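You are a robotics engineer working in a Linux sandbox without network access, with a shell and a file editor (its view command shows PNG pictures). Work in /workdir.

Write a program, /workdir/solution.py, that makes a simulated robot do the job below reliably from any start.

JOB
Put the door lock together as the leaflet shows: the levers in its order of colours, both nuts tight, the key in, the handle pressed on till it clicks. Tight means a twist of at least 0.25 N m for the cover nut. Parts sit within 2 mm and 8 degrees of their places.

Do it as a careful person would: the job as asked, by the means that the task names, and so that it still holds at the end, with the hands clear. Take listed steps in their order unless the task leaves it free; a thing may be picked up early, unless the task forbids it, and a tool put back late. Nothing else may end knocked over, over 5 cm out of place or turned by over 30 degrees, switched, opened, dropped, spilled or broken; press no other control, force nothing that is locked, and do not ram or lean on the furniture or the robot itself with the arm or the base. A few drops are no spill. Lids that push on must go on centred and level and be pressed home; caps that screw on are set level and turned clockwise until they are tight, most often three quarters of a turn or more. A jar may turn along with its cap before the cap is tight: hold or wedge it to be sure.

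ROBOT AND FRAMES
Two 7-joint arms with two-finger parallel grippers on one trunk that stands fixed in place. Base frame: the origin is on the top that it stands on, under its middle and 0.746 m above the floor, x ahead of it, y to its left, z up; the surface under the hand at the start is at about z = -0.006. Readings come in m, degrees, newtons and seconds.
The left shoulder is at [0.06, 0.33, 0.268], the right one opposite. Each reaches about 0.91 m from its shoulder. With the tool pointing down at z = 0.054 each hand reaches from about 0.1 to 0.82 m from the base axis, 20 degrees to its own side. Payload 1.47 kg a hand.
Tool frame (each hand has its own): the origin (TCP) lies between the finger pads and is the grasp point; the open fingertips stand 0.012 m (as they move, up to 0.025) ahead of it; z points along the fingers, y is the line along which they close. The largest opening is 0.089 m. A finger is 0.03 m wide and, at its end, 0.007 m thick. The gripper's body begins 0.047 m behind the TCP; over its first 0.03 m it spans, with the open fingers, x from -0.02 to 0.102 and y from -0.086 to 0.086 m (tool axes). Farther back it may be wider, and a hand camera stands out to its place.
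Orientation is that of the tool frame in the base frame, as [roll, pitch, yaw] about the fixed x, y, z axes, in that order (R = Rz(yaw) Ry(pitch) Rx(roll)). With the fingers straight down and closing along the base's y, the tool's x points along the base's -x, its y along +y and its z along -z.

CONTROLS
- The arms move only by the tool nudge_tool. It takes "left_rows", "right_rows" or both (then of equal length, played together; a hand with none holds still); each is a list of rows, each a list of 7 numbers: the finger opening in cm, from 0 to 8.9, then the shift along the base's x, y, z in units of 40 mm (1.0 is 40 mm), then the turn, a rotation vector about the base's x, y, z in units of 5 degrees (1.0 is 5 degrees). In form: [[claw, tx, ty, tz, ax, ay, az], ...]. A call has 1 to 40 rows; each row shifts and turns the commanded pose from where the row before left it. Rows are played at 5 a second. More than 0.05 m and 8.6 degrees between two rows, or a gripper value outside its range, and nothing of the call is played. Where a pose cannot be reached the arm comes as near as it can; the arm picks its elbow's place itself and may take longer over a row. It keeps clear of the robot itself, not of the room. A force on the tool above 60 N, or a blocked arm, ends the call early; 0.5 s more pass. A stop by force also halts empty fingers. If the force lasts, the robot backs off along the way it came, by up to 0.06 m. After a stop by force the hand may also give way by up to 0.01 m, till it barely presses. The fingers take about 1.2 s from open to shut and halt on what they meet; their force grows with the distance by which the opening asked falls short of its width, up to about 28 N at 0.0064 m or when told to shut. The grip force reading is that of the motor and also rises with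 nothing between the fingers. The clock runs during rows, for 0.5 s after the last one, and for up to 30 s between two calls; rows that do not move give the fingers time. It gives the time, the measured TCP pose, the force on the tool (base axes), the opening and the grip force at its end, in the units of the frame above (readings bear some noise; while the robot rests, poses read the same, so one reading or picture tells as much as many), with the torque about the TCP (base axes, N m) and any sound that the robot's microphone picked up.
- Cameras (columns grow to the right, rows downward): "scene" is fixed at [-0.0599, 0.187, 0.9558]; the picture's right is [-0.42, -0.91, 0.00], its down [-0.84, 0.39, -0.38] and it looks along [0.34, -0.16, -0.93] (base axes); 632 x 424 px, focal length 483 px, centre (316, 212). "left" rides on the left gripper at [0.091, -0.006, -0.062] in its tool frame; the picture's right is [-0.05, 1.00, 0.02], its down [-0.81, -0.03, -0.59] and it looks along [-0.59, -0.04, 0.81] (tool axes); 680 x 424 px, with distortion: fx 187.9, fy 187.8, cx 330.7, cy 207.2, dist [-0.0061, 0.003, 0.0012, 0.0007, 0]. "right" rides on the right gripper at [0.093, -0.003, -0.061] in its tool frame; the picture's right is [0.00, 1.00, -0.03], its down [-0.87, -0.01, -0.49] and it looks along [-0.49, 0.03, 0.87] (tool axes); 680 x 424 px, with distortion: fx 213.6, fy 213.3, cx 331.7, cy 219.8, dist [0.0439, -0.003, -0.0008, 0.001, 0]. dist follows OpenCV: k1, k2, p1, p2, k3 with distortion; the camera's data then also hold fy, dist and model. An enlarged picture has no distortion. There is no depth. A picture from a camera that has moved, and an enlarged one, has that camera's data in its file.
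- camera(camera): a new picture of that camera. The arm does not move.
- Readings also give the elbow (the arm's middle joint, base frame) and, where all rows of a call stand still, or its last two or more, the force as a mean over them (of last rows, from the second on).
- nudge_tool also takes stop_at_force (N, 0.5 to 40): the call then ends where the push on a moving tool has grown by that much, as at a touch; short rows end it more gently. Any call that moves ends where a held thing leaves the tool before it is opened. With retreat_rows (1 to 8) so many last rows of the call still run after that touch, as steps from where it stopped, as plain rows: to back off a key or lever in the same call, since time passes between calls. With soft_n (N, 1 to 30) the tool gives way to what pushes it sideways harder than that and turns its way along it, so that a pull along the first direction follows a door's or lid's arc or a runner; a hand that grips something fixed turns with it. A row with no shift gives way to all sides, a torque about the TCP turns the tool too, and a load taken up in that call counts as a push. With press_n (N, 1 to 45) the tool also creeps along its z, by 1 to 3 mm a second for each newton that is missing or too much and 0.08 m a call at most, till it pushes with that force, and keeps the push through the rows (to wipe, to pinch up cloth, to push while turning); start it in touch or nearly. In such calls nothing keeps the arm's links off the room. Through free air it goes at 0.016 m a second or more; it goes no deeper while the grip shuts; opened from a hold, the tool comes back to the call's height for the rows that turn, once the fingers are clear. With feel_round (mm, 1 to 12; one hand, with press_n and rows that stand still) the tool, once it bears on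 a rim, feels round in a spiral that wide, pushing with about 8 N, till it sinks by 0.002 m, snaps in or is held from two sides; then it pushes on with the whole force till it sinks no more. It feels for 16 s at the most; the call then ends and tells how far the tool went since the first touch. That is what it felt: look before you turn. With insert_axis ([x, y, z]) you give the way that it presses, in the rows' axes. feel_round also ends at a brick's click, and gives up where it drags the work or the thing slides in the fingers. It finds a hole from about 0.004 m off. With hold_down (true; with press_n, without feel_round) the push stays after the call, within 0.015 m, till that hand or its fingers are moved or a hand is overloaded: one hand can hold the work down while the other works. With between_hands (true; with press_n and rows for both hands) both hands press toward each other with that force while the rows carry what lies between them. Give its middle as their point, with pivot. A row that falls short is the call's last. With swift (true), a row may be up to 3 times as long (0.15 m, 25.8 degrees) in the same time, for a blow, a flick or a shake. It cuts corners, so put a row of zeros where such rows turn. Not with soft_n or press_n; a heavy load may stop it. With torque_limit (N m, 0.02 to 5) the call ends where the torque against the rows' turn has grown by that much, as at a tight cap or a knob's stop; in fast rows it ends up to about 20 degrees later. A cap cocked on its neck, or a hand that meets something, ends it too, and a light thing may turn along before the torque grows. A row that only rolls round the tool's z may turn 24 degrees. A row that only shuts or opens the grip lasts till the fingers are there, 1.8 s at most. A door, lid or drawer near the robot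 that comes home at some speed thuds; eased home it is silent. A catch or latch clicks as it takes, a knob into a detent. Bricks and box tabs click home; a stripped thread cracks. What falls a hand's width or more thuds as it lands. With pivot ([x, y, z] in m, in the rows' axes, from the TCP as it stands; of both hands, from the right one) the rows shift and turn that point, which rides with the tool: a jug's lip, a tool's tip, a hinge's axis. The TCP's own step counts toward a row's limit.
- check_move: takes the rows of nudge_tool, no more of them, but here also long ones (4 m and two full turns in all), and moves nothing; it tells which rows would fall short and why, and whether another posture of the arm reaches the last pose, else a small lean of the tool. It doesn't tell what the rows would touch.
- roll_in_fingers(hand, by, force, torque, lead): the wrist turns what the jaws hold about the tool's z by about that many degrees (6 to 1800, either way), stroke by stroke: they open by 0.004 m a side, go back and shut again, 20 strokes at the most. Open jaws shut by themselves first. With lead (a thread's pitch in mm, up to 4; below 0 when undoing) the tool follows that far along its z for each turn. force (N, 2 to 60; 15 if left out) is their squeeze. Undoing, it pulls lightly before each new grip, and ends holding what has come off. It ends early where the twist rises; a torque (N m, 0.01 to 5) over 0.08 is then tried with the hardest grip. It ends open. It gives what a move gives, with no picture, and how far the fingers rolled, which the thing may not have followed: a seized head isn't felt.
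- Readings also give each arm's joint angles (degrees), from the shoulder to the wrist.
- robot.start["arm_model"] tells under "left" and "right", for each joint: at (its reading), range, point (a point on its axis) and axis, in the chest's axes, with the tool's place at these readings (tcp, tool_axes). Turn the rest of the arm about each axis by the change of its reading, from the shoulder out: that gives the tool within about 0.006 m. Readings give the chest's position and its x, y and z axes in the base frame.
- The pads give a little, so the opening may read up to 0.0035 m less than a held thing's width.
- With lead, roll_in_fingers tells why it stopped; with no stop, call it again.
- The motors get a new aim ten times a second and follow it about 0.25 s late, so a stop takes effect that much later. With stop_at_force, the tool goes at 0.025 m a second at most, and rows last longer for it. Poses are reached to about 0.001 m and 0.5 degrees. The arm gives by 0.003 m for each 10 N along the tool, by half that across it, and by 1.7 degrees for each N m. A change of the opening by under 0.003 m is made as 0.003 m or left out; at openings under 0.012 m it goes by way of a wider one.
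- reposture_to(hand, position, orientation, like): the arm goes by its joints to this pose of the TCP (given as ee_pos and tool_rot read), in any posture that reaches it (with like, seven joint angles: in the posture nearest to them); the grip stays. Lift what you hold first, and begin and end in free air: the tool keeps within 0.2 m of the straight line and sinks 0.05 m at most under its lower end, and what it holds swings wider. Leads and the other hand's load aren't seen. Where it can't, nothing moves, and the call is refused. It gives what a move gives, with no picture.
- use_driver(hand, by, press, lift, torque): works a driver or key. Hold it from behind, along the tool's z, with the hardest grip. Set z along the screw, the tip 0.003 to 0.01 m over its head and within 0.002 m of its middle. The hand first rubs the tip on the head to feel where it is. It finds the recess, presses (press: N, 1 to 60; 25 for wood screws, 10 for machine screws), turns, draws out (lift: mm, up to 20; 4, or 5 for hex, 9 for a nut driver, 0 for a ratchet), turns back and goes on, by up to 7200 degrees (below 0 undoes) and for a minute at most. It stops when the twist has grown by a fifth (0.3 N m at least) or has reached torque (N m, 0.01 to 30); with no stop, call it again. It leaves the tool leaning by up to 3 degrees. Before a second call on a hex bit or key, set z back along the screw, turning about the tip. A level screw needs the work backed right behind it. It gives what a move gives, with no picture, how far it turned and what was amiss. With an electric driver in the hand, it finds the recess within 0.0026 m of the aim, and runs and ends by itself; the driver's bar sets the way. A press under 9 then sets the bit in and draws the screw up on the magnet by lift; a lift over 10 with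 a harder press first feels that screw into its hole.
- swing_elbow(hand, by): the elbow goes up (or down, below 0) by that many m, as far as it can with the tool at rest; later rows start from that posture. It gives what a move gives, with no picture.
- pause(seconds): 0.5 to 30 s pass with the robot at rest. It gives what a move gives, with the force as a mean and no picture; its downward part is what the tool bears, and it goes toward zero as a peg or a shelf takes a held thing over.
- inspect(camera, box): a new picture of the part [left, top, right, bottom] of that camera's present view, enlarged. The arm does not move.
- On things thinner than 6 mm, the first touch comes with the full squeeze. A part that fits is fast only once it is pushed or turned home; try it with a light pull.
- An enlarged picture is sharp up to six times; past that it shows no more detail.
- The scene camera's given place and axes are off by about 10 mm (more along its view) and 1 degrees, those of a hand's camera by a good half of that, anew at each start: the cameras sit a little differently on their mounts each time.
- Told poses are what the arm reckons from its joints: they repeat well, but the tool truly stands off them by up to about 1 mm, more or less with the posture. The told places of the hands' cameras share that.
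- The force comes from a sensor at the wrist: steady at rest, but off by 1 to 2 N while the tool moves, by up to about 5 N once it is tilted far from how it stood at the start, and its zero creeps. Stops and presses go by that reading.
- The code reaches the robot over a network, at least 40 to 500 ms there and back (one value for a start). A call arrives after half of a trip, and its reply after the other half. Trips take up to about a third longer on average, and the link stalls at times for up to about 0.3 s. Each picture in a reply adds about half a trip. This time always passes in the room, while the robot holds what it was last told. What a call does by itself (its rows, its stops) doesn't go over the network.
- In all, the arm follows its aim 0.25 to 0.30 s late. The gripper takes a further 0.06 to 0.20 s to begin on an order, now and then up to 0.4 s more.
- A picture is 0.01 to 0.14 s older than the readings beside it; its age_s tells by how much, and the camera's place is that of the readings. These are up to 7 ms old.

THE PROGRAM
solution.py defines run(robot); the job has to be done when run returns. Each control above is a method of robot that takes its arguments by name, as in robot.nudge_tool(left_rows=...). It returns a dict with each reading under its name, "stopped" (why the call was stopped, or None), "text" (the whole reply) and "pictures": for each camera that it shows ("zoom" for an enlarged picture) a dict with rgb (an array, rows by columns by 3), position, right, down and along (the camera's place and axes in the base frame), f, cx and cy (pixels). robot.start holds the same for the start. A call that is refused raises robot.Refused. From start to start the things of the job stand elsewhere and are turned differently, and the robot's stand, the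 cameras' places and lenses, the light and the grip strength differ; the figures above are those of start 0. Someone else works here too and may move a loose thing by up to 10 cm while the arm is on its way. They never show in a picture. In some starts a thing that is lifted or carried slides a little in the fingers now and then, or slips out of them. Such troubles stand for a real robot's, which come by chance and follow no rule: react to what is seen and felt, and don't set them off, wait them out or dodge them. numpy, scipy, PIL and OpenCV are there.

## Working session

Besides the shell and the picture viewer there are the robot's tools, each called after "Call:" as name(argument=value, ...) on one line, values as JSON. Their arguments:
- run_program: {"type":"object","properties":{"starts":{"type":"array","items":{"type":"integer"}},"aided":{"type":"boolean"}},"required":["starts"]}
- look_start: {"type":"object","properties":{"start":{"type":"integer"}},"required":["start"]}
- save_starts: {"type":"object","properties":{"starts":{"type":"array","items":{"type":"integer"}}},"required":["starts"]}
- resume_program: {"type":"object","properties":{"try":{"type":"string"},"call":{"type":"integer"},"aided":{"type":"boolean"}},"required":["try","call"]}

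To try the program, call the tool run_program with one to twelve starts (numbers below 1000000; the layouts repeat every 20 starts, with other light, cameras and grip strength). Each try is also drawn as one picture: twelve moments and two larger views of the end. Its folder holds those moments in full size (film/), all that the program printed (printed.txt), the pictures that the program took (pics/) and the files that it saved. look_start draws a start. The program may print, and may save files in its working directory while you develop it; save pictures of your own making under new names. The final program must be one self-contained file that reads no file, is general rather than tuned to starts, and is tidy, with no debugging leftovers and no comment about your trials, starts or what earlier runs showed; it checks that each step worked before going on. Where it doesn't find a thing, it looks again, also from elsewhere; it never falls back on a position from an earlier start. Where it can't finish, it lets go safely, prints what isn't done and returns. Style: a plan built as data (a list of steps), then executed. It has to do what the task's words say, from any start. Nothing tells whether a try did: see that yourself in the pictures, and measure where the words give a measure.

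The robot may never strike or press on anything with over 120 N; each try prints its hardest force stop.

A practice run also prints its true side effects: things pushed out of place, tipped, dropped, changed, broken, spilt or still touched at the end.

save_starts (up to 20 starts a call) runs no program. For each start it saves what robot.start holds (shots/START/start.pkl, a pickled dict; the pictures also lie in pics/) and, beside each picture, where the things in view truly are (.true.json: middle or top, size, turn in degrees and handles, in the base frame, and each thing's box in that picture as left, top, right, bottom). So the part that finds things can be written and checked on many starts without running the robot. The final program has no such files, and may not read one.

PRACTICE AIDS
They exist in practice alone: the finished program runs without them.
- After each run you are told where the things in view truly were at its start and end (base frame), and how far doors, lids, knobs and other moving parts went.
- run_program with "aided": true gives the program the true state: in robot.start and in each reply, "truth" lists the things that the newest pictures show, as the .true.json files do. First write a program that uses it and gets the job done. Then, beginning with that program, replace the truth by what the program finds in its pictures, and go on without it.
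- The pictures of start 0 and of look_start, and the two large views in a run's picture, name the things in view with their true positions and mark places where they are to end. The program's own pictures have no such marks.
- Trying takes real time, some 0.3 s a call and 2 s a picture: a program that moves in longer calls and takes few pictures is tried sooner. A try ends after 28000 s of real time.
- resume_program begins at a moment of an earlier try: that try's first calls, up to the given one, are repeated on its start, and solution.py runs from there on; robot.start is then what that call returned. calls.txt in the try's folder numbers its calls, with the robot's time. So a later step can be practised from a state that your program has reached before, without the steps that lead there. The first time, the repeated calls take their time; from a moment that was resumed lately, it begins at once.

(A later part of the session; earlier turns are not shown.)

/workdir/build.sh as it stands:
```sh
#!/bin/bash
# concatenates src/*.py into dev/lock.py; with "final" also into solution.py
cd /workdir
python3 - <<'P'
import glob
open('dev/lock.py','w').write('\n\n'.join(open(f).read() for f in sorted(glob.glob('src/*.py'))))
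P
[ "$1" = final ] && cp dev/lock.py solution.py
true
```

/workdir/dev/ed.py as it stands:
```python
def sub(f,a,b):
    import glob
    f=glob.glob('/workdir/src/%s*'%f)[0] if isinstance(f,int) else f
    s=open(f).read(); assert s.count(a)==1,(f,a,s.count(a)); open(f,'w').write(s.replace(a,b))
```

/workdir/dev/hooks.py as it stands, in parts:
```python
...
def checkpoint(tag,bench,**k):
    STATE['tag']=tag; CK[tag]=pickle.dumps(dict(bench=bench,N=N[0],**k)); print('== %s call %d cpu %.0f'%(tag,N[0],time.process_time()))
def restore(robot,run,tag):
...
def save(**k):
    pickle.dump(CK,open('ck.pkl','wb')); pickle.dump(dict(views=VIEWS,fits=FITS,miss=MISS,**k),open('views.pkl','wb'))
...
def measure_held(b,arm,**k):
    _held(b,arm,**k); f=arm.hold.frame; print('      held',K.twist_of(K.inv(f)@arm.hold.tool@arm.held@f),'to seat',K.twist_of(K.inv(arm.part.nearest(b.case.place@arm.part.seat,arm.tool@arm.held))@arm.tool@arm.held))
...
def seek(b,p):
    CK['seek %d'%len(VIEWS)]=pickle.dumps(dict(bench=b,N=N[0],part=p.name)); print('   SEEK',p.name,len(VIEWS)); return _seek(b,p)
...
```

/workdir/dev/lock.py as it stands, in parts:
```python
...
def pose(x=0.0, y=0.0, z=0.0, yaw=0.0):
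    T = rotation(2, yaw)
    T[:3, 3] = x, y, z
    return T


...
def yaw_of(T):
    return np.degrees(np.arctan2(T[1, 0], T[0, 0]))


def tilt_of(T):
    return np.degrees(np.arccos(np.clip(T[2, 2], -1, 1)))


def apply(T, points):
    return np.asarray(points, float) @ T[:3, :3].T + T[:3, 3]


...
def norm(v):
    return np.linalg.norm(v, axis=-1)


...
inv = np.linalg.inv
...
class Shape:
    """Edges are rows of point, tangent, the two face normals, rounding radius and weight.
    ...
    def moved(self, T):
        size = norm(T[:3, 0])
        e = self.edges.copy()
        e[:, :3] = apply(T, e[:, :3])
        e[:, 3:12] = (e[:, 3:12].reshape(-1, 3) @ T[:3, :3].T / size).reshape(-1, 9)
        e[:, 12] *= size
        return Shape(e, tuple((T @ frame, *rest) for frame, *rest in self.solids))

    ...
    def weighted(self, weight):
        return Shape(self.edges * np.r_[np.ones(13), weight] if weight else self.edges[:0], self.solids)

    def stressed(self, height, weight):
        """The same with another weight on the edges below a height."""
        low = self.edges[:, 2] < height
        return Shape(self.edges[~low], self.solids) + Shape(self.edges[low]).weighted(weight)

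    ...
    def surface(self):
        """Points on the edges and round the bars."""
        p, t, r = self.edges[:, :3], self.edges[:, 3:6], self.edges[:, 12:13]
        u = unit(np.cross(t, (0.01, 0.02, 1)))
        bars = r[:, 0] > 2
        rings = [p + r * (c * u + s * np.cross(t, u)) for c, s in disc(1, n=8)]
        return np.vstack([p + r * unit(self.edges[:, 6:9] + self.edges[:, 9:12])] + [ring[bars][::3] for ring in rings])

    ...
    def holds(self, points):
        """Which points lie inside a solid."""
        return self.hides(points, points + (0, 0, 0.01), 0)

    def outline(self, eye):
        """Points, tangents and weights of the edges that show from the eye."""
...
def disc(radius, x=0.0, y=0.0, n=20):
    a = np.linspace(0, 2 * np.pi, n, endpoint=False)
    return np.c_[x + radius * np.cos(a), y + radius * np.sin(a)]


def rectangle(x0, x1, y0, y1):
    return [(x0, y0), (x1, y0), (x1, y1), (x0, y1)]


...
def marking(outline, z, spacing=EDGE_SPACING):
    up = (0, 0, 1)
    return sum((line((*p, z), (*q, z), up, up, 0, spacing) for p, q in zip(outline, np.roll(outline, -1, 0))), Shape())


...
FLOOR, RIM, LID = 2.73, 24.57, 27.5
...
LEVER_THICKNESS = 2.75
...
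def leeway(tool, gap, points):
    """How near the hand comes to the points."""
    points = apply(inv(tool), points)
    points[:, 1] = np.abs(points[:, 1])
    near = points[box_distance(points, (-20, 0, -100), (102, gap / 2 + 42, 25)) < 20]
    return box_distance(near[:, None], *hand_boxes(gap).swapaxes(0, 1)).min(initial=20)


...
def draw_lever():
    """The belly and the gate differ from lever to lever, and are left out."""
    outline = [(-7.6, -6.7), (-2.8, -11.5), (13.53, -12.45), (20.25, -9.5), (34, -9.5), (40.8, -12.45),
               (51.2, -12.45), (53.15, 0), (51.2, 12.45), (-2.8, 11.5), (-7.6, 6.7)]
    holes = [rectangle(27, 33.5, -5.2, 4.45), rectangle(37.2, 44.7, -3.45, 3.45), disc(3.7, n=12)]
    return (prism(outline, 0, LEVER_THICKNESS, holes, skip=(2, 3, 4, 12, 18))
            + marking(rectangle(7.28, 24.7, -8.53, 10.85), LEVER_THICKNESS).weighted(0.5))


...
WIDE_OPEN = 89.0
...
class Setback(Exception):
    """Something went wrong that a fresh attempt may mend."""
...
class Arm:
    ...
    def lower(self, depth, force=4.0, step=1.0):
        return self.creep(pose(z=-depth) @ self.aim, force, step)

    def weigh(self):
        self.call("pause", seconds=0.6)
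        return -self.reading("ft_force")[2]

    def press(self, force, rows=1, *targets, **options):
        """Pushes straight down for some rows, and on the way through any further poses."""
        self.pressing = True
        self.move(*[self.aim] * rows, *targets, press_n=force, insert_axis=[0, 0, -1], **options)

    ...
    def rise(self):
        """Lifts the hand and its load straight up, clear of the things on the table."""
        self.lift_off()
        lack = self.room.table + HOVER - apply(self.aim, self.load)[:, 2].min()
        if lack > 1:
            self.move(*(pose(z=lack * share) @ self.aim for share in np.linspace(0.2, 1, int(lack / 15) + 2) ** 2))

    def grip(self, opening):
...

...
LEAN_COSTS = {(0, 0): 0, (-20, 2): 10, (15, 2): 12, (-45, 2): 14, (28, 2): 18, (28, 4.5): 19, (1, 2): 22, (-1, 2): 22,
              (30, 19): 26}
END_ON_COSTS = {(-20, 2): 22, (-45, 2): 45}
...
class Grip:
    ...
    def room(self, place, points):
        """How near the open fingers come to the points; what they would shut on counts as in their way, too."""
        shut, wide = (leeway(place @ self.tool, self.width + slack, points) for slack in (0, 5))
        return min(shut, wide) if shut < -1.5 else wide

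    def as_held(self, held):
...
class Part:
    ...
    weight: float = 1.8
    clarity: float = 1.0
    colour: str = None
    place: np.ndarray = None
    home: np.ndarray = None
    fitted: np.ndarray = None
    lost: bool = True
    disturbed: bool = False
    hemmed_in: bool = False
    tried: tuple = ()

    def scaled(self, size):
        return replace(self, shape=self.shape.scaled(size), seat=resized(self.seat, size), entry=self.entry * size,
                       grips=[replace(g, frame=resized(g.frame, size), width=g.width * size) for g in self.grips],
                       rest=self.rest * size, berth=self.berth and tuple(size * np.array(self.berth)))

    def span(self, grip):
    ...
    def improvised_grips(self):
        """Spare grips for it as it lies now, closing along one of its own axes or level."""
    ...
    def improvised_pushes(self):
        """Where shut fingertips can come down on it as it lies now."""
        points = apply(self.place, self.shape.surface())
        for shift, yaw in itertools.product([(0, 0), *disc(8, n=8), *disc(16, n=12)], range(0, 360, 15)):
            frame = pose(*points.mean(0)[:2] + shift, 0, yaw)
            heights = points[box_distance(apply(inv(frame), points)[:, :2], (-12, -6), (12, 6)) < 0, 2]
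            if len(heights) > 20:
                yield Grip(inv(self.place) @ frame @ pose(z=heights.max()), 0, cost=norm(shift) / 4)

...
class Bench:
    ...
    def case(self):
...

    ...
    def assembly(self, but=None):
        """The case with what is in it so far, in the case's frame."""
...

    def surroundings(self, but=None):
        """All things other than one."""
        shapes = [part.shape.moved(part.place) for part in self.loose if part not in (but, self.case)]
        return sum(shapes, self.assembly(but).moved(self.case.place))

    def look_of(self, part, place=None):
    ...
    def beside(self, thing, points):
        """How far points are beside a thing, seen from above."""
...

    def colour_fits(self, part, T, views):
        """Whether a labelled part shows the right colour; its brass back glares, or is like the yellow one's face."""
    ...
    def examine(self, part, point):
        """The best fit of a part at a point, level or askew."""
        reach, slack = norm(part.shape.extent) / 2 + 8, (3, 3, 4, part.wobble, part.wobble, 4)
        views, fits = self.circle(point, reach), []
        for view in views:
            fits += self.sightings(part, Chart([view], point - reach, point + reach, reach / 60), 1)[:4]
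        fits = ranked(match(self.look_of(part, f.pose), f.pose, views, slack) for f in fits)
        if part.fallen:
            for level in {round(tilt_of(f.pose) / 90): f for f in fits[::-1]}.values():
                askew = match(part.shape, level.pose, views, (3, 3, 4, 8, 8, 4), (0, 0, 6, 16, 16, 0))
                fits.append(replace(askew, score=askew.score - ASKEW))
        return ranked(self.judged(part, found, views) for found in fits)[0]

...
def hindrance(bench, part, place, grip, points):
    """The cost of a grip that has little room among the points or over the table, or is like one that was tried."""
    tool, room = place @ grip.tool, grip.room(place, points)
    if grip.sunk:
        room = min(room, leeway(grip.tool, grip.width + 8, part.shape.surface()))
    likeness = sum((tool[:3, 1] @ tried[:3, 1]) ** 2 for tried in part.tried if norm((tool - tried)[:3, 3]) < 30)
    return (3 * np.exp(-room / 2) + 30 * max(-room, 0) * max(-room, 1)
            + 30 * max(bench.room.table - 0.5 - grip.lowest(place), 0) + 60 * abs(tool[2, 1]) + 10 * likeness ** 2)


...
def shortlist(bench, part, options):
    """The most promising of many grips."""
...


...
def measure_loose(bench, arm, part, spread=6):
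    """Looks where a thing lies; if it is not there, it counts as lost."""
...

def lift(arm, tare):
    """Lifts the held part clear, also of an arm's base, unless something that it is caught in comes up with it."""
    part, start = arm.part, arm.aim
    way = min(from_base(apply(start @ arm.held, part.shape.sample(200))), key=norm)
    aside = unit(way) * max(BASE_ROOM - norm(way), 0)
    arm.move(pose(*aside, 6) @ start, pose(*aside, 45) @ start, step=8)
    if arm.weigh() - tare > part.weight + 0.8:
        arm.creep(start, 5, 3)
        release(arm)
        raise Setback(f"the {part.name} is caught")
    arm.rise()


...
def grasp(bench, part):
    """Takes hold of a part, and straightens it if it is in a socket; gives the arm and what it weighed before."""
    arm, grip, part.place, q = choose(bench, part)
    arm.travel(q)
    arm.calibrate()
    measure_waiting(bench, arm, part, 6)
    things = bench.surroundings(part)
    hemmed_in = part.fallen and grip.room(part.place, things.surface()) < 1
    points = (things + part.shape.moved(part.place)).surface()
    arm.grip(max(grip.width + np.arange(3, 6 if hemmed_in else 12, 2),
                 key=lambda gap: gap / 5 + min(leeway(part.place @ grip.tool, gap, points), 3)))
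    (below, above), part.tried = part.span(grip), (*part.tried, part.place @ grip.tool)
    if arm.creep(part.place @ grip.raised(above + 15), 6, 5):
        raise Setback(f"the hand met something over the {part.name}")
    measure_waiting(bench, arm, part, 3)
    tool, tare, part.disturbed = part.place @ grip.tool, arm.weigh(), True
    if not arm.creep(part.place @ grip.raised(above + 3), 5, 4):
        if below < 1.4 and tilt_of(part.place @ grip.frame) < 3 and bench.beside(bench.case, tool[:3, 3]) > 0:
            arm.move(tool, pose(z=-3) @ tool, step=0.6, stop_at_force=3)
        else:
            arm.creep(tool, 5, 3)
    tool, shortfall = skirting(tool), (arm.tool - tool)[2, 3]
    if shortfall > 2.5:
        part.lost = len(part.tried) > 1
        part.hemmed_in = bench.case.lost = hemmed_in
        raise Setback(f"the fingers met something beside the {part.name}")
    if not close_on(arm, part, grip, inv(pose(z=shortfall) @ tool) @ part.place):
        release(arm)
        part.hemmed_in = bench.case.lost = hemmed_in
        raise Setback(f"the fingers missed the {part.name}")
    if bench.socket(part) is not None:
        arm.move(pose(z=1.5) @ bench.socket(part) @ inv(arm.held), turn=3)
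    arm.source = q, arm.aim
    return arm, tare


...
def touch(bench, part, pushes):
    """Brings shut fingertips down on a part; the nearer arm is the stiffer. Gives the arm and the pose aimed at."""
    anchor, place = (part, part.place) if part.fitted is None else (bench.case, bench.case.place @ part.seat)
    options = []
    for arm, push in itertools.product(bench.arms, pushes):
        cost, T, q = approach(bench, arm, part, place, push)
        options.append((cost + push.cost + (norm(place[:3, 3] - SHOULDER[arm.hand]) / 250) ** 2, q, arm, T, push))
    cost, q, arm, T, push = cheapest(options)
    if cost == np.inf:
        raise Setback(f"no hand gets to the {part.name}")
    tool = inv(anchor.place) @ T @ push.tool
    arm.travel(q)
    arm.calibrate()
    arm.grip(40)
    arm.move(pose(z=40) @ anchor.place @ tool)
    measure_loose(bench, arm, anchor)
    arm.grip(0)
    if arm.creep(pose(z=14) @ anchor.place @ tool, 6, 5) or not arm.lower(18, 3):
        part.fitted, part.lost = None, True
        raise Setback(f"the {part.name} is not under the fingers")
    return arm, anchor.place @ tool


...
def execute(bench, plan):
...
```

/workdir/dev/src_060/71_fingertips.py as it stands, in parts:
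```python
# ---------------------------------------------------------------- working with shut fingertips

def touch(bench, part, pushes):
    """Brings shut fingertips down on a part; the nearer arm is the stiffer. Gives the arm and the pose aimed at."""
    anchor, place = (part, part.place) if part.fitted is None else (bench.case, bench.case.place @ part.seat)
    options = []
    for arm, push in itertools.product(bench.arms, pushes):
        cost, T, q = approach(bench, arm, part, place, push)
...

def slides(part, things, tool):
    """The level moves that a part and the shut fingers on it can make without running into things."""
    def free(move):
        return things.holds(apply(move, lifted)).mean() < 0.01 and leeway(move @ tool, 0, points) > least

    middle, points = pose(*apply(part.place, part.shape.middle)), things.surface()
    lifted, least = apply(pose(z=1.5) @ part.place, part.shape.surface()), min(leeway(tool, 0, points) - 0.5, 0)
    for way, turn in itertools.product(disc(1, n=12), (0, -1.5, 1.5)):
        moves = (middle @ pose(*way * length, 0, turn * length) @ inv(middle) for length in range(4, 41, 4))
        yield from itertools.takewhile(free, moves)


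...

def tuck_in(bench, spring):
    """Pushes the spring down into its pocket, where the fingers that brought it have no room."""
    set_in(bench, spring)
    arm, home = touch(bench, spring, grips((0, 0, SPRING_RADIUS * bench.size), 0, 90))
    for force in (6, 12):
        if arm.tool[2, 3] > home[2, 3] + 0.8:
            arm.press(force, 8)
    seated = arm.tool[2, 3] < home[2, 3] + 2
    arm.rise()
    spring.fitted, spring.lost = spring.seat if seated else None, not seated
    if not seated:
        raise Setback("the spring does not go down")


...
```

```bash
cd /workdir; cp -r src dev/src_065; cd dev; export OMP_NUM_THREADS=1; python - <<'E'
from ed import sub
sub(65,'''            for level in {round(tilt_of(f.pose) / 90): f for f in fits[::-1]}.values():
''','''            plausible = (found for found in fits[::-1] if self.colour_fits(part, found.pose, views))
            for level in {round(tilt_of(found.pose) / 90): found for found in plausible}.values():
''')
sub(65,'''        """All things other than one."""
        shapes = [part.shape.moved(part.place) for part in self.loose if part not in (but, self.case)]
        return sum(shapes, self.assembly(but).moved(self.case.place))
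''','''        """All things other than one; a lower copy of the case's rim stands for the faces of its walls."""
        shapes = [part.shape.moved(part.place) for part in self.loose if part not in (but, self.case)]
        walls = Shape(self.case.shape.edges).stressed(RIM - 2, 0).moved(pose(z=-9))
        return sum(shapes, (self.assembly(but) + walls).moved(self.case.place))
''')
sub(60,'''              (30, 19): 26}''','''              (-20, 0): 24, (20, 0): 25, (30, 19): 26}''')
sub(70,'''    hemmed_in = part.fallen and grip.room(part.place, things.surface()) < 1
    points = (things + part.shape.moved(part.place)).surface()
    arm.grip(max(grip.width + np.arange(3, 6 if hemmed_in else 12, 2),
''','''    room, dragged = grip.room(part.place, things.surface()) if part.fallen else np.inf, part.hemmed_in
    part.hemmed_in = room < 1
    if room < -2 and not dragged:
        raise Setback(f"the {part.name} is hemmed in")
    points = (things + part.shape.moved(part.place)).surface()
    arm.grip(max(grip.width + np.arange(3, 6 if part.hemmed_in else 12, 2),
''')
sub(70,'''        part.hemmed_in = bench.case.lost = hemmed_in
        raise Setback(f"the fingers met something beside''','''        raise Setback(f"the fingers met something beside''')
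sub(70,'''        part.hemmed_in = bench.case.lost = hemmed_in
        raise Setback(f"the fingers missed''','''        raise Setback(f"the fingers missed''')
sub(70,'''    tool, tare, part.disturbed = part.place @ grip.tool, arm.weigh(), True
''','''    tool, tare, part.disturbed, bench.case.lost = part.place @ grip.tool, arm.weigh(), True, part.hemmed_in
''')
sub(70,'''    lift(arm, tare)
    measure_held(bench, arm)
    return arm
''','''    lift(arm, tare)
    part.hemmed_in = False
    measure_held(bench, arm)
    return arm
''')
E
python - <<'E'
import re
f='/workdir/src/71_fingertips.py';s=open(f).read()
a=s.index('def slides(');b=s.index('def tuck_in(')
s=s[:a]+'''def slides(bench, part, tool):
    """The level moves that a part and the shut fingers on it can make without running into things."""
    def overlap(move):
        return things.holds(apply(move @ pose(z=1.5) @ part.place, core)).mean()

    def free(move):
        return overlap(move) < most and leeway(move @ tool, 0, points) > least

    things, core = bench.surroundings(part), part.shape.surface()
    core -= (core - part.shape.middle) * 2.5 / part.shape.extent
    frame, points = pose(*apply(part.place, part.shape.middle), yaw_of(bench.case.place)), things.surface()
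    most, least = overlap(pose()) + 0.02, min(leeway(tool, 0, points) - 0.5, -1)
    for way, turn in itertools.product(disc(1, n=12), (0, -1.5, 1.5)):
        moves = (frame @ pose(*way * length, 0, turn * length) @ inv(frame) for length in range(2, 41, 2))
        yield from itertools.takewhile(free, moves)


def drag(bench, part):
    """Draws a part that is hemmed in to where there is room to grip it; failing that, a lever to its haven."""
    def promise(move):
        room = max((leeway(move @ there, gap, points) for there, gap in options), default=0)
        if part.colour and room < 2:
            T = inv(bench.case.place) @ move @ part.place
            return -abs(apply(T, part.shape.middle)[0] - LEVER_HAVEN * bench.size) - 20 * abs(T[1, 0])
        return min(room, 4) - norm((move @ tool - tool)[:3, 3]) / 40

    arm, tool = touch(bench, part, shortlist(bench, part, part.improvised_pushes()))
    improvised = sorted(part.improvised_grips(), key=lambda grip: grip.cost)
    options = [(part.place @ grip.tool, grip.width + 5) for grip in improvised[:300:2]]
    points = bench.surroundings(part).surface()[::2]
    points = points[bench.beside(part, points) < 90]
    move = max([pose(), *slides(bench, part, tool)], key=promise)
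    part.lost = bench.case.lost = True
    arm.press(5, 4, move @ arm.aim, step=2, turn=3)
    arm.rise()
    arm.grip(WIDE_OPEN)
    measure_loose(bench, arm, bench.case)
    bench.seek(part)


'''+s[b:]
s=s.replace('''shut fingertips

def touch''','''shut fingertips

# With its middle this far along the case, a lever that lies beside its seat has both ends clear of the posts.
LEVER_HAVEN = 5.5


def touch''')
open(f,'w').write(s)
E
cd ..; ./build.sh; cat dev/hooks.py | sed -n 1,200p; cat dev/resume.tpl dev/mk.sh; grep -n "def disc" -A4 src/*.py
```

```text
"""dev only: logs calls, stores views and checkpoints"""
import pickle,time,os,glob,sys,traceback,numpy as np,cv2
import lock as K
np.set_printoptions(precision=2,suppress=True,linewidth=200)
import builtins
LOG=open('log.txt','a',buffering=1)
def print(*a): builtins.print(*a,file=LOG)
def both(*a): print('PRINT',*a); STATE['echo'] and builtins.print(*a)
K.print=both
VIEWS=[];FITS=[];STATE={'tag':'','verbose':True,'echo':False};CK={}
def pack(v,**k):
    return dict(jpg=cv2.imencode('.jpg',v.rgb[...,::-1],[cv2.IMWRITE_JPEG_QUALITY,96,cv2.IMWRITE_JPEG_SAMPLING_FACTOR,cv2.IMWRITE_JPEG_SAMPLING_FACTOR_444])[1],camera=v.camera,focal=v.focal,centre=v.centre,tool=v.tool,**k)
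_look=K.Arm.look
def look(self,*a,**k):
    v=_look(self,*a,**k); v.n=len(VIEWS)
    VIEWS.append(pack(v,hand=self.hand,gap=self.gap,tag=STATE['tag'],call=N[0],q={h:np.array(self.readings[h+'_joint angles'])*K.JOINT_SIGN[h] for h in K.HANDS},truth=self.readings.get('truth')))
    return v
K.Arm.look=look
_call=K.Arm.call
N=[2]
def call(self,control,**a):
    N[0]+=1
    try: r=_call(self,control,**a)
    except K.Setback as e: print('   #%d REFUSED'%N[0],e); raise
    if control in('inspect','camera'): return r
    ex=[l for l in r['text'].split('\n') if l.strip() and not l.startswith(('left_','right_','chest','time_s','head pan')) and 'allow' not in l]
    o={k:v for k,v in a.items() if not k.endswith('rows') and k not in('hand','position','orientation','like')}
    if STATE['verbose'] or r['stopped']:
        print('   #%d t%.0f %s %s'%(N[0],self.readings['time_s'],self.hand[0],control[:5]),self.tool[:3,3].round(1),'g%.1f'%self.gap,'F',self.reading('ft_force'),*( [self.joints.round(),'cl%.0f'%self.room.clearance(self.hand,self.joints)] if control=='reposture_to' else []),o or '',' '.join(ex).replace(': the force on the tool changed by as much as was asked; the commanded pose now lies on the row\'s line, as far along as the tool got',' TOUCH')[:500])
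    return r
K.Arm.call=call
_move=K.Arm.move
MISS=[]
def move(self,*t,**k):
    r=_move(self,*t,**k)
    if not r['stopped']: MISS.append((N[0],*(self.tool-t[-1])[:3,3],*K.turn_of(self.tool@K.inv(t[-1]))))
    return r
K.Arm.move=move
_follow=K.Arm.follow
def follow(self,st):
    _follow(self,st); MISS.append((-N[0],*(self.tool-self.aim)[:3,3],*K.turn_of(self.tool@K.inv(self.aim))))
K.Arm.follow=follow
_match=K.match
def match(shape,guess,views,*a,**k):
    if k.get('sure')==0: return _match(shape,guess,views,*a,**k)
    t=time.process_time(); f=_match(shape,guess,views,*a,**k); fr=sys._getframe(1); L=fr.f_locals
    name=L.get('name') or getattr(L.get('part'),'name','gauge'); M=K.pose(*shape.middle)
    print('      fit%d v%s %s: %.2f seen %.0f'%(len(FITS),getattr(views[-1],'n','?'),name,f.score,f.seen),K.twist_of(K.inv(guess@M)@f.pose@M),'%.1fs'%(time.process_time()-t),'CONFIRM' if len(views)>1 else '')
    FITS.append(dict(name=name,shape=K.Shape(shape.edges.astype(np.float32),shape.solids),guess=guess,views=[getattr(v,'n',None) for v in views],fit=f,args=(a,k)))
    return f
K.match=match
_cand=K.Bench.sightings
def cand(self,*a,**k):
    t=time.process_time(); R=_cand(self,*a,**k)
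    print('   cand',a[0].name,' '.join('%.2f(%d,%d,%d y%d t%d)'%(f.score,*f.pose[:3,3],K.yaw_of(f.pose),K.tilt_of(f.pose)) for f in R[:5]),'%.0fs'%(time.process_time()-t))
    return R
K.Bench.sightings=cand
K.Arm.__getstate__=lambda s:{k:({a:b for a,b in v.items() if a!='pictures'} if k=='readings' else dict(v,rgb=np.zeros((424,680,0))) if k=='lens' else v) for k,v in s.__dict__.items() if k!='robot'}
K.Bench.__getstate__=lambda s:dict(s.__dict__,views=[])
def checkpoint(tag,bench,**k):
    STATE['tag']=tag; CK[tag]=pickle.dumps(dict(bench=bench,N=N[0],**k)); print('== %s call %d cpu %.0f'%(tag,N[0],time.process_time()))
def restore(robot,run,tag):
    D=pickle.loads(pickle.load(open(glob.glob('/workdir/runs/%s*/ck.pkl'%run)[0],'rb'))[tag]); b=D['bench']
    r=dict(robot.pause(seconds=.5)); N[0]=D['N']+1
    for a in b.arms: a.robot,a.readings=robot,r; a.tool=a.told_pose()
    if isinstance(b.room.refused,list): b.room.refused=K.Room().refused
    new=K.list_parts(b.size)
    for n,p in new.items():
        for f in KEEP:
            if hasattr(b.parts[n],f): setattr(p,f,getattr(b.parts[n],f))
    for a in b.arms:
        if a.part: a.part=new[a.part.name]
    b.parts=new
    return D
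KEEP=('place','fitted','lost','colour','disturbed','tried','home','hemmed_in')
def save(**k):
    pickle.dump(CK,open('ck.pkl','wb')); pickle.dump(dict(views=VIEWS,fits=FITS,miss=MISS,**k),open('views.pkl','wb'))
_persist=K.persist
def persist(bench,step):
    if step.part: checkpoint(step.action.__name__+' '+step.part,bench)
    return _persist(bench,step)
K.persist=persist
def resume(robot,run,tag,skip=0,count=99):
    b=restore(robot,run,tag)['bench']
    k=[s.action.__name__+' '+(s.part or '') for s in K.PLAN].index(tag)
    K.execute(b,K.PLAN[k+skip:k+skip+count]); checkpoint('end',b); return b
_held=K.measure_held
def measure_held(b,arm,**k):
    _held(b,arm,**k); f=arm.hold.frame; print('      held',K.twist_of(K.inv(f)@arm.hold.tool@arm.held@f),'to seat',K.twist_of(K.inv(arm.part.nearest(b.case.place@arm.part.seat,arm.tool@arm.held))@arm.tool@arm.held))
K.measure_held=measure_held
_lead=K.lead_in
def lead_in(b,arm,part,seat):
    _lead(b,arm,part,seat); print('   DEPTH',K.twist_of(K.inv(b.case.place@seat)@arm.tool@arm.held))
K.lead_in=lead_in
_accept=K.Bench.accept
def accept(b,p):
    was=p.fitted is not None; r=_accept(b,p); T=K.inv(b.case.place)@p.place
    if not was and p.disturbed: print('   FITTED' if r else '   LOOSE',p.name,K.twist_of(K.inv(p.nearest(p.seat,T))@T))
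    return r
K.Bench.accept=accept
_choose=K.choose
def choose(b,p):
    if p.fallen: CK['choose %d'%len(VIEWS)]=pickle.dumps(dict(bench=b,N=N[0],part=p.name))
    t=time.process_time(); r=_choose(b,p); print('   CHOOSE' if p.fallen else '   choose',r[0].hand,K.twist_of(r[1].frame).round(),'lean',r[1].lean,'w %.1f cost %.0f'%(r[1].width,r[1].cost),'SPARE'*r[1].spare,'room %.1f'%K.leeway(r[2]@r[1].tool,r[1].width+5,b.surroundings(p).surface()),'at',K.twist_of(r[2]).round(),'v%d %.0fs'%(len(VIEWS),time.process_time()-t)); return r
K.choose=choose
_ex=K.Bench.examine
def examine(b,p,point):
    t=time.process_time(); f=_ex(b,p,point); print('   EXAMINED %s at'%p.name,point.round(),'-> %.2f'%f.score,K.apply(f.pose,p.shape.middle).round(1),'up',f.pose[2,:3],'low %.1f'%(K.apply(f.pose,p.shape.surface())[:,2].min()-b.room.table),'v%d %.0fs'%(len(VIEWS)-1,time.process_time()-t)); return f
K.Bench.examine=examine
_ru=K.Bench.rummage
def rummage(b,p,point):
    t=time.process_time(); f=_ru(b,p,point); print('   EXAMINED/RUMMAGED %s at'%p.name,point.round(),'-> %.2f'%f.score,K.apply(f.pose,p.shape.middle).round(1),'up',f.pose[2,:3],'low %.1f'%(K.apply(f.pose,p.shape.surface())[:,2].min()-b.room.table),'v%d %.0fs'%(len(VIEWS)-1,time.process_time()-t)); return f
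K.Bench.rummage=rummage
_seek=K.Bench.seek
def seek(b,p):
    CK['seek %d'%len(VIEWS)]=pickle.dumps(dict(bench=b,N=N[0],part=p.name)); print('   SEEK',p.name,len(VIEWS)); return _seek(b,p)
K.Bench.seek=seek
_cm=K.choose_meeting
def cm(b,arm):
    t=time.process_time(); r=_cm(b,arm); print('   MEETING %.1f'%r[0],*([r[2].lean,[s.tool[:3,2] for s in r[1]],'gap %.0f'%K.sphere_gap(*r[1][0].spheres,*r[1][1].spheres)] if r[1] else []),'%.0fs'%(time.process_time()-t)); return r
K.choose_meeting=cm
def provoke(drops):
    """practice only: name -> (tilt, height of lowest point, where): lets a part fall once to exercise the rescue"""
    _pick=K.pick
    def pick(b,p):
        todo=drops.get(p.name)
        if not todo or b.beside(b.case,K.apply(p.place,p.shape.middle))<5: return _pick(b,p)
        tilt,h,where=todo[0] if isinstance(todo,list) else todo; full=p.leaning_grips
        if tilt>70: p.leaning_grips=[g for g in full if g.lean==28 and not g.spare]
        try: arm=_pick(b,p)
        finally: p.leaning_grips=full
        if arm.hold.spare: return arm
        drops[p.name]=todo[1:] if isinstance(todo,list) else None
        if isinstance(where,tuple):
            T=b.case.place@K.pose(*where[:2],h,where[2])@K.pose(*-p.shape.middle); opts=[]
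            for A in p.alike(T):
                tool=A@K.inv(arm.held)@K.rotation(1,tilt); opts.append((*b.room.best_posture(arm.hand,K.pose(z=130-h)@tool,tool),tool))
            c,q,tool=K.cheapest(opts)
            if c==np.inf: return arm
            arm.travel(q); arm.move(tool); print('   DROP',p.name,where)
            arm.grip(arm.hold.width+25); arm.weigh(); arm.rise(); arm.grip(0)
            raise K.Setback('practice drop')
        xy=b.expected(p) if where is None else K.apply(b.case.place@p.seat,p.shape.middle)[:2] if where=='seat' else b.parts[where].home[:2,3]
        opts=[]
        for t in range(tilt,-1,-5):
            for yaw in range(0,360,20):
                tool=K.pose(yaw=yaw)@arm.aim@K.rotation(1,t); P=K.apply(tool@arm.held,p.shape.sample(60))
                tool=K.pose(*(xy-P.mean(0)[:2]),b.room.table+h-P[:,2].min())@tool
                c,q=b.room.best_posture(arm.hand,K.pose(z=125-h)@tool,tool); opts.append((c+(not tilt)*abs(K.wrap(yaw)),q,tool))
            if min(o[0] for o in opts)<60: break
        c,q,tool=K.cheapest(opts); arm.travel(q); arm.creep(tool,6,5)
        print('   DROP',p.name,'tilt %.0f'%K.tilt_of(arm.tool@arm.held))
        arm.grip(arm.hold.width+25); arm.weigh(); arm.rise(); arm.grip(0)
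        raise K.Setback('practice drop')
    K.pick=pick
import sys; sys.path.insert(0,'/workdir/dev')
import hooks
from lock import *
def run(robot):
    try:
        D=hooks.restore(robot,'@RUN@','@TAG@'); b=D['bench']; order=D['order']
        for k,c in enumerate(order): b.parts[c+' lever'].seat[2,3]+=k*LEVER_THICKNESS*b.size
        L=['latch bolt','follower','spring','dead bolt']+[c+' lever' for c in order]+['spacer','cover']
        for n in L[L.index('@TAG@'):]:
            hooks.checkpoint(n,b,order=order)
            set_in(b,b.parts[n])
        hooks.checkpoint('first nut',b,order=order)
    finally: hooks.save(truth=robot.start.get('truth'))
#!/bin/bash
# mk.sh run tag : writes a dev solution.py that resumes from that checkpoint
cd /workdir; ./build.sh
sed "s/@RUN@/$1/; s/@TAG@/$2/" dev/resume.tpl > solution.py
grep "== $2 " runs/$1*/log.txt; ls -d runs/$1*
src/30_shapes.py:121:def disc(radius, x=0.0, y=0.0, n=20):
src/30_shapes.py-122-    a = np.linspace(0, 2 * np.pi, n, endpoint=False)
src/30_shapes.py-123-    return np.c_[x + radius * np.cos(a), y + radius * np.sin(a)]
src/30_shapes.py-124-
src/30_shapes.py-125-
```

```bash
cd /workdir; cat > solution.py <<'E'
import sys; sys.path.insert(0,'/workdir/dev')
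import hooks
import lock as K
K.ATTEMPTS=5
def run(robot):
    try:
        b=hooks.restore(robot,'065_start144','seek 118')['bench']
        K.execute(b,[s for s in K.PLAN if s.part=='third lever']); hooks.checkpoint('end',b)
    finally: hooks.save()
E
sed -n 296,300p runs/065_start144/calls.txt | cut -c1-150
```

```text
296 492.9 s reposture_to
297 494.3 s nudge_tool
298 496.2 s reposture_to
299 497.5 s reposture_to
300 499.1 s reposture_to
```

Call:
resume_program(try="065_start144", call=297)

```text
start 144: the program ran to its end; ended at 1055 s after 211 calls; force stops 0; side effects: none; picture: runs/066_start144/film.png
truly, at the start (base frame, m): lock case middle [0.308, 0.005, 0.015], turned -86.0 degrees; red lock lever middle [0.215, 0.238, 0.011], turned 103.0 degrees; yellow lock lever middle [0.326, 0.211, 0.011], turned 74.0 degrees; green lock lever middle [0.372, 0.197, 0.011], turned -100.0 degrees; blue lock lever middle [0.269, 0.226, 0.011], turned 68.0 degrees; latch bolt middle [0.526, 0.11, 0.004], turned -87.0 degrees; dead bolt middle [0.451, 0.006, 0.005], turned -92.0 degrees; brass follower middle [0.462, 0.209, 0.007], turned 15.0 degrees; nylon spacer middle [0.268, 0.323, -0.003], turned -93.0 degrees; handle rose middle [0.36, 0.38, -0.002], turned -85.0 degrees; lock cover middle [0.189, -0.193, 0.016], turned 153.0 degrees; square spindle middle [0.447, -0.136, 0.027], turned -99.0 degrees; door key middle [0.44, -0.189, 0.036], turned -97.0 degrees; coil spring middle [0.418, -0.235, 0.022], turned 74.0 degrees; cover nut middle [0.179, 0.336, 0.004], turned 96.0 degrees; cover nut middle [0.518, 0.269, 0.004], turned 84.0 degrees
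truly, at the end (base frame, m): lock case middle [0.31, 0.006, 0.015], turned -87.0 degrees; red lock lever middle [0.3, -0.008, 0.003], turned -86.0 degrees; yellow lock lever middle [0.3, -0.008, 0.006], turned -86.0 degrees; green lock lever middle [0.275, -0.005, 0.003], turned -87.0 degrees; blue lock lever middle [0.269, 0.226, 0.011], turned 68.0 degrees; latch bolt middle [0.343, -0.005, 0.007], turned -87.0 degrees; dead bolt middle [0.301, -0.029, 0.007], turned -87.0 degrees; brass follower middle [0.324, 0.058, 0.01], turned -87.0 degrees; nylon spacer middle [0.268, 0.323, -0.003], turned -93.0 degrees; handle rose middle [0.36, 0.38, -0.002], turned -85.0 degrees; lock cover middle [0.189, -0.193, 0.016], turned 153.0 degrees; square spindle middle [0.447, -0.136, 0.027], turned -99.0 degrees; door key middle [0.44, -0.189, 0.036], turned -97.0 degrees; coil spring middle [0.339, -0.036, 0.009], turned -89.0 degrees; cover nut middle [0.179, 0.336, 0.004], turned 96.0 degrees; cover nut middle [0.518, 0.269, 0.004], turned 84.0 degrees
```

```bash
cd /workdir; grep -v "cand \|repos\|CONFIRM" runs/066_start144/log.txt | cut -c1-190 | head -150
```

```text
== set_in third lever call 298 cpu 1
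   SEEK third lever 0
   #303 t506 l nudge [329.9  17.7 185.2] g88.3 F [0.2 0.4 0. ]  
   EXAMINED third lever at [275. -11.   4.] -> 0.71 [275.  -11.3   2.9] up [ 0. -0.  1.] low 6.8 v6 8s
   LOOSE third lever [  2.78 -24.89  -5.71  -0.03  -0.05   1.68]
   CHOOSE left [ 42.   0.   0.   0.   0. 180.] lean -45 w 25.3 cost 14  room -3.1 at [273.  12.   2.  -0.  -0. -86.] v7 14s
      fit13 v7 third lever: 0.97 seen 190 [-0.91 -0.59 -0.2  -0.   -0.01  0.03] 0.0s 
PRINT Setback: the third lever is hemmed in.
   LOOSE third lever [  1.89 -25.52  -5.91  -0.03  -0.07   1.71]
   #320 t567 l nudge [281.3 -15.6 126.7] g40.3 F [ 0.1 -0.1  0. ]  
   #321 t568 l nudge [281.8 -16.   68.5] g40.3 F [0.2 0.  0.1]  
      fit14 v8 third lever: 0.82 seen 175 [-0.49  0.54  0.39  0.05  0.18 -0.06] 0.1s 
   #323 t570 l nudge [281.7 -15.9  68.7] g0.0 F [ 0.1  0.  -0.1]  
   #324 t572 l nudge [282.4 -15.   42.4] g0.0 F [ 0.1 -0.3  0.1] {'stop_at_force': 6} 
   #325 t576 l nudge [282.4 -15.2  30.7] g0.0 F [0.3 0.2 0.2] {'stop_at_force': 3} stopped in row 16 (left hand) TOUCH
   #326 t583 l nudge [282.8  -8.5  30.4] g0.0 F [-0.9 -2.3  5.9] {'press_n': 5, 'insert_axis': [0, 0, -1]} 
   #327 t585 l nudge [281.7  -5.5  42.8] g0.0 F [ 0.3 -0.1  0. ]  
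   #328 t587 l nudge [281.   -5.  116.8] g0.0 F [0.1 0.  0.2]  
   #329 t589 l nudge [281.   -5.2 116.8] g88.3 F [0.3 0.  0. ]  
      fit15 v9 case: 0.57 seen 1211 [-1.12 -0.43 -0.22  0.01  0.01  0.22] 0.1s 
   SEEK third lever 10
   EXAMINED third lever at [275. -11.   4.] -> 0.74 [274.8 -11.3   2.9] up [ 0. -0.  1.] low 6.8 v16 6s
   CHOOSE left [42.  0.  0.  0.  0.  0.] lean 28 w 25.3 cost 18  room -3.3 at [273.  12.   2.  -0.   0. -86.] v17 14s
      fit29 v17 third lever: 0.93 seen 149 [-1.2   0.61  0.4   0.03  0.16 -0.28] 0.0s 
   #345 t632 l nudge [276.1 -31.2 127.7] g28.5 F [0.2 0.  0. ]  
   #346 t636 l nudge [276.2 -29.6  48.4] g28.8 F [-0.3  0.3  2.2] {'stop_at_force': 6} 
      fit30 v18 third lever: 0.85 seen 81 [-0.36 -0.1   0.04  0.05 -0.04 -0.09] 0.0s 
   #348 t638 l pause [276.2 -29.6  48.4] g28.5 F [-0.2  0.1  2.3] {'seconds': 0.6} 
   #349 t639 l nudge [275.8 -29.5  47.9] g28.8 F [-1.1  0.1  0.1] {'stop_at_force': 5} stopped in row 2 (left hand) TOUCH
PRINT Setback: the fingers met something beside the third lever.
   #350 t641 l nudge [276.2 -29.6 125.4] g28.5 F [ 0.2 -0.1  0. ]  
   SEEK case 19
   #352 t646 l nudge [339.6  28.7 185.8] g88.3 F [ 0.1  0.2 -0.2]  
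   EXAMINED case at [310.   6.  15.] -> 0.52 [309.9   6.5  14.2] up [ 0. -0.  1.] low -0.9 v25 7s
   SEEK third lever 26
   EXAMINED third lever at [274. -11.   4.] -> 0.63 [275.  -11.3   2.6] up [ 0. -0.  1.] low 6.4 v32 8s
   LOOSE third lever [  2.44 -24.58  -4.92   0.07  -0.11   1.38]
   #376 t698 l nudge [276.7   4.6 126.6] g40.3 F [ 0.  -0.1  0. ]  
   #377 t700 l nudge [276.9   4.8  68.6] g40.0 F [0. 0. 0.]  
      fit50 v33 third lever: 0.86 seen 185 [-1.29  0.43  0.47  0.03  0.14 -0.64] 0.0s 
   #379 t701 l nudge [277.    5.   68.4] g0.0 F [ 0.   0.1 -0.2]  
   #380 t703 l nudge [277.4   6.2  43. ] g0.0 F [ 0.1  0.  -0.3] {'stop_at_force': 6} 
   #381 t708 l nudge [277.3   5.8  28.4] g0.0 F [0.  0.  0.7] {'stop_at_force': 3} stopped in row 19 (left hand) TOUCH
   #382 t721 l nudge [277.5  11.7  27.8] g0.0 F [ 0.2 -0.4  4.3] {'press_n': 5, 'insert_axis': [0, 0, -1]} 
   #383 t722 l nudge [276.7  14.7  40.3] g0.0 F [ 0.2  0.2 -0.2]  
   #384 t724 l nudge [276.7  14.7 118.3] g0.0 F [ 0.2 -0.1 -0.2]  
   #385 t726 l nudge [276.6  14.4 118.2] g88.3 F [ 0.1 -0.1 -0.3]  
      fit51 v34 case: 0.58 seen 1773 [-0.86  0.23  0.14  0.03 -0.04 -0.2 ] 0.1s 
   SEEK third lever 35
   EXAMINED third lever at [275.  -6.  -3.] -> 0.61 [275.2  -6.3   2. ] up [0.12 0.02 0.99] low 1.9 v41 8s
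   CHOOSE right [23. 13. -0. -1.  1. 90.] lean 0.0 w 61.5 cost 15 SPARE room -1.9 at [273.  16.  -2.  -5.  -7. -85.] v42 18s
      fit65 v42 third lever: 0.80 seen 176 [-0.5  -0.04  1.16 -0.16  0.01 -0.56] 0.1s 
   #403 t781 r nudge [288.3  -2.8 124.1] g66.9 F [0.  0.2 0. ]  
   #404 t785 r nudge [287.5   0.5  40.4] g66.9 F [-0.3  0.1 -0.1] {'stop_at_force': 6} 
      fit66 v43 third lever: 0.83 seen 154 [ 0.01  0.78  0.72 -0.03 -0.17 -0.33] 0.0s 
   #406 t786 r pause [287.7   0.6  40.4] g66.9 F [ 0.2  0.3 -0.3] {'seconds': 0.6} 
   #407 t788 r nudge [288.7  -0.9  29.8] g66.9 F [-0.1  0.2 -0.2] {'stop_at_force': 5} 
   #408 t789 r nudge [289.   -1.8  23.7] g66.9 F [0.  0.1 0. ] {'stop_at_force': 5} 
   #409 t791 r nudge [289.7  -0.5  27.5] g51.2 F [-1.2 -1.5  8. ]  
   #410 t792 r nudge [289.7  -0.4  27.7] g66.9 F [0.1 0.3 0.1]  
   #411 t795 r nudge [288.9  -1.9 126.3] g66.9 F [ 0.   0.1 -0.5]  
PRINT Setback: the fingers missed the third lever.
   SEEK case 44
   EXAMINED case at [310.   6.  15.] -> 0.53 [310.4   6.2  14.3] up [ 0. -0.  1.] low -0.7 v50 8s
   SEEK third lever 51
   EXAMINED third lever at [275.  -6.   3.] -> 0.62 [275.2  -5.1   2.1] up [ 0.14 -0.01  0.99] low 1.7 v57 8s
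   LOOSE third lever [ -3.73 -24.64  -8.68  -0.07  -7.79   1.68]
   #439 t865 l nudge [284.9 -18.3 134.3] g39.7 F [ 0.2  0.  -0.2]  
   #440 t866 l nudge [284.9 -18.3  71.3] g39.7 F [0.3 0.2 0. ]  
      fit86 v58 third lever: 0.82 seen 204 [-0.18 -0.46  0.73 -0.   -0.03  0.01] 0.1s 
   #442 t867 l nudge [284.7 -18.4  71.5] g0.0 F [0.1 0.2 0. ]  
   #443 t869 l nudge [284.2 -18.7  46. ] g0.0 F [ 0.2  0.3 -0.1] {'stop_at_force': 6} 
   #444 t874 l nudge [284.3 -18.9  30.5] g0.0 F [-0.1  0.8  2.3] {'stop_at_force': 3} 
PRINT Setback: the third lever is not under the fingers.
   #445 t876 l nudge [283.5 -18.2 120.5] g0.0 F [ 0.2  0.3 -0.1]  
   SEEK third lever 59
   #447 t880 l nudge [244.3 -26.1 185.4] g88.8 F [0.3 0.  0. ]  
   #458 t902 r nudge [291.3  45.4 128.7] g88.8 F [-0.3  0.3 -0.3]  
   EXAMINED third lever at [274.  -3.   3.] -> 0.50 [275.5  -4.7   5.8] up [0.08 0.03 1.  ] low 6.9 v65 9s
   EXAMINED third lever at [298.  -3.  20.] -> 0.69 [275.4  -5.4   2.9] up [ 0.14 -0.01  0.99] low 2.5 v68 7s
   LOOSE third lever [ -3.4  -24.29  -7.88  -0.38  -7.74   1.35]
   #473 t944 l nudge [282.3 -10.8 133.6] g40.0 F [0.  0.  0.2]  
   #474 t945 l nudge [282.6 -11.4  71.4] g40.0 F [0.1 0.  0.1]  
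      fit113 v69 third lever: 0.88 seen 190 [-1.78 -0.3   0.3   0.13  0.01 -0.09] 0.1s 
   #476 t947 l nudge [282.2 -11.1  70.8] g0.0 F [0.  0.3 0. ]  
   #477 t949 l nudge [282.3  -8.8  45.1] g0.0 F [0.3 0.2 0. ] {'stop_at_force': 6} 
   #478 t953 l nudge [282.1  -9.7  30.7] g0.0 F [0.  0.5 1.3] {'stop_at_force': 3} stopped in row 19 (left hand) TOUCH
   #479 t984 l nudge [282.2  -9.6  30.2] g0.0 F [-1.2 -1.3  4.2] {'press_n': 5, 'insert_axis': [0, 0, -1]} 
   #480 t985 l nudge [281.7  -6.5  43.4] g0.0 F [ 0.2 -0.1 -0.1]  
   #481 t987 l nudge [281.4  -6.8 117.6] g0.0 F [ 0.2 -0.1 -0.1]  
   #482 t989 l nudge [281.6  -6.9 118.5] g88.8 F [0. 0. 0.]  
      fit114 v70 case: 0.57 seen 1758 [-1.37 -0.2  -0.11  0.03  0.   -0.26] 0.1s 
   SEEK third lever 71
   EXAMINED third lever at [275.  -5.   3.] -> 0.65 [275.2  -5.1   2.7] up [ 0.14 -0.01  0.99] low 2.2 v77 8s
   CHOOSE left [23. 13.  0.  0. -0. 90.] lean 0.0 w 61.5 cost 15 SPARE room -1.9 at [273.  17.  -2.  -6.  -6. -85.] v78 17s
      fit128 v78 third lever: 0.84 seen 187 [-1.3  -0.62  0.62  0.04  0.08  0.04] 0.0s 
   #498 t1038 l nudge [287.4  -1.2 124.2] g64.8 F [ 0.1 -0.2  0.1]  
   #499 t1042 l nudge [285.5   2.2  39.2] g64.8 F [ 0.3 -0.3 -0.1] {'stop_at_force': 6} 
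      fit129 v79 third lever: 0.86 seen 149 [ 0.11  0.16  0.1   0.03  0.12 -0.01] 0.0s 
   #501 t1044 l pause [285.6   2.1  39.4] g64.8 F [0.3 0.  0. ] {'seconds': 0.6} 
   #502 t1045 l nudge [285.8   0.6  28.1] g64.8 F [ 0.4 -0.1 -0.1] {'stop_at_force': 5} 
   #503 t1046 l nudge [285.9  -0.4  22.1] g64.8 F [-0.1  0.6  1.5] {'stop_at_force': 5} 
   #504 t1048 l nudge [286.5  -1.1  25.2] g55.7 F [0.3 1.8 7.6]  
   #505 t1049 l nudge [285.5   0.   43.1] g49.6 F [ 0.  -0.1 -2.8]  stopped in row 4 (left hand): the held thing left the tool; the commanded pose is now the measured one
PRINT Setback: the left hand did not get there: stopped in row 4 (left hand): the held thing left the tool; the commanded pose is now the measured one.
   #506 t1050 l nudge [285.7  -0.1  44.1] g66.9 F [0.  0.  0.1]  
   #507 t1052 l nudge [285.5   0.4 126.5] g66.9 F [ 0.1 -0.2 -0.1]  
PRINT Stopped: 5 attempts to put the third lever in failed. Not done: put the third lever in.
== end call 508 cpu 300
```

```bash
cd /workdir/dev; export OMP_NUM_THREADS=1; grep -n "def marking" -A8 ../src/30_*.py; python - <<'E'
from ed import sub
sub(35,'''    """The belly and the gate differ from lever to lever, and are left out."""''','''    """The belly and the gate differ from lever to lever, and hardly count."""''')
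sub(35,'''            + marking(rectangle(7.28, 24.7, -8.53, 10.85), LEVER_THICKNESS).weighted(0.5))''','''            + marking(outline[2:6], LEVER_THICKNESS).weighted(0.01)
            + marking(rectangle(7.28, 24.7, -8.53, 10.85), LEVER_THICKNESS).weighted(0.5))''')
sub(60,'''        return min(shut, wide) if shut < -1.5 else wide
''','''        return (min(shut, wide) if shut < -1.5 else wide) if self.width else shut
''')
sub(60,'''        for shift, yaw in itertools.product([(0, 0), *disc(8, n=8), *disc(16, n=12)], range(0, 360, 15)):
            frame = pose(*points.mean(0)[:2] + shift, 0, yaw)
''','''        for *shift, yaw in itertools.product(range(-16, 17, 8), (-8, -5, -2.5, 0, 2.5, 5, 8), range(0, 360, 15)):
            frame = pose(*apply(self.place, self.shape.middle)[:2], 0, yaw_of(self.place)) @ pose(*shift, 0, yaw)
''')
sub(60,'''    hemmed_in: bool = False''','''    hemmed_in: int = 0''')
sub(70,'''    likeness = sum((tool[:3, 1] @ tried[:3, 1]) ** 2 for tried in part.tried if norm((tool - tried)[:3, 3]) < 30)
''','''    likeness = sum((tool[:3, 1] @ tried[:3, 1]) ** 2 for tried in part.tried
                   if grip.width and norm((tool - tried)[:3, 3]) < 30)
''')
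sub(70,'''    room, dragged = grip.room(part.place, things.surface()) if part.fallen else np.inf, part.hemmed_in
    part.hemmed_in = room < 1
    if room < -2 and not dragged:
''','''    room = grip.room(part.place, things.surface())
    part.hemmed_in = part.hemmed_in + 1 if part.fallen and room < 1 else 0
    if room < -1.2 and part.hemmed_in % 3:
''')
sub(70,"    part.hemmed_in = False\n","    part.hemmed_in = 0\n")
sub(71,"or not arm.lower(18, 3):","or not arm.lower(24 if anchor is part else 18, 3):")
sub(71,'''    part.lost = bench.case.lost = True
    arm.press(5, 4, move @ arm.aim, step=2, turn=3)
''','''    goal, part.lost, bench.case.lost = move @ arm.tool, True, True
    arm.press(5, 4, move @ arm.aim, step=2, turn=3)
    arm.press(5, 1, pose(*np.clip(goal - arm.tool, -4, 4)[:2, 3]) @ arm.aim, step=1)
''')
E
cd ..; ./build.sh; grep -n "def norm" -A3 src/10*.py; sed -i 's/ATTEMPTS=5/ATTEMPTS=6/' solution.py
```

```text
161:def marking(outline, z, spacing=EDGE_SPACING):
162-    up = (0, 0, 1)
163-    return sum((line((*p, z), (*q, z), up, up, 0, spacing) for p, q in zip(outline, np.roll(outline, -1, 0))), Shape())
164-
165-
166-def turned(profile, x=0.0, y=0.0):
167-    """A round body; the profile (radius, height) runs up its outside, then inward and down its bore."""
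168-    profile = np.array(profile, float)
169-    steps = unit(np.diff(np.vstack([profile[0] - (1, 0), profile, profile[-1] - (1, 0)]), axis=0))
72:def norm(v):
73-    return np.linalg.norm(v, axis=-1)
74-
75-
```

Call:
resume_program(try="065_start144", call=297)

```text
start 144: the program ran to its end; ended at 1368 s after 322 calls; force stops 0; side effects: none; picture: runs/067_start144/film.png
truly, at the start (base frame, m): lock case middle [0.308, 0.005, 0.015], turned -86.0 degrees; red lock lever middle [0.215, 0.238, 0.011], turned 103.0 degrees; yellow lock lever middle [0.326, 0.211, 0.011], turned 74.0 degrees; green lock lever middle [0.372, 0.197, 0.011], turned -100.0 degrees; blue lock lever middle [0.269, 0.226, 0.011], turned 68.0 degrees; latch bolt middle [0.526, 0.11, 0.004], turned -87.0 degrees; dead bolt middle [0.451, 0.006, 0.005], turned -92.0 degrees; brass follower middle [0.462, 0.209, 0.007], turned 15.0 degrees; nylon spacer middle [0.268, 0.323, -0.003], turned -93.0 degrees; handle rose middle [0.36, 0.38, -0.002], turned -85.0 degrees; lock cover middle [0.189, -0.193, 0.016], turned 153.0 degrees; square spindle middle [0.447, -0.136, 0.027], turned -99.0 degrees; door key middle [0.44, -0.189, 0.036], turned -97.0 degrees; coil spring middle [0.418, -0.235, 0.022], turned 74.0 degrees; cover nut middle [0.179, 0.336, 0.004], turned 96.0 degrees; cover nut middle [0.518, 0.269, 0.004], turned 84.0 degrees
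truly, at the end (base frame, m): lock case middle [0.31, 0.008, 0.015], turned -87.0 degrees; red lock lever middle [0.3, -0.005, 0.003], turned -86.0 degrees; yellow lock lever middle [0.3, -0.006, 0.006], turned -86.0 degrees; green lock lever middle [0.3, -0.005, 0.009], turned -87.0 degrees; blue lock lever middle [0.269, 0.226, 0.011], turned 68.0 degrees; latch bolt middle [0.342, -0.003, 0.007], turned -87.0 degrees; dead bolt middle [0.3, -0.025, 0.007], turned -87.0 degrees; brass follower middle [0.324, 0.06, 0.01], turned -87.0 degrees; handle rose middle [0.36, 0.38, -0.002], turned -85.0 degrees; lock cover middle [0.189, -0.193, 0.016], turned 153.0 degrees; square spindle middle [0.447, -0.136, 0.027], turned -99.0 degrees; door key middle [0.44, -0.189, 0.036], turned -97.0 degrees; coil spring middle [0.339, -0.034, 0.009], turned -89.0 degrees; cover nut middle [0.179, 0.336, 0.004], turned 96.0 degrees; cover nut middle [0.518, 0.269, 0.004], turned 84.0 degrees; door handle middle [0.49, -0.231, 0.045], turned -97.0 degrees
```

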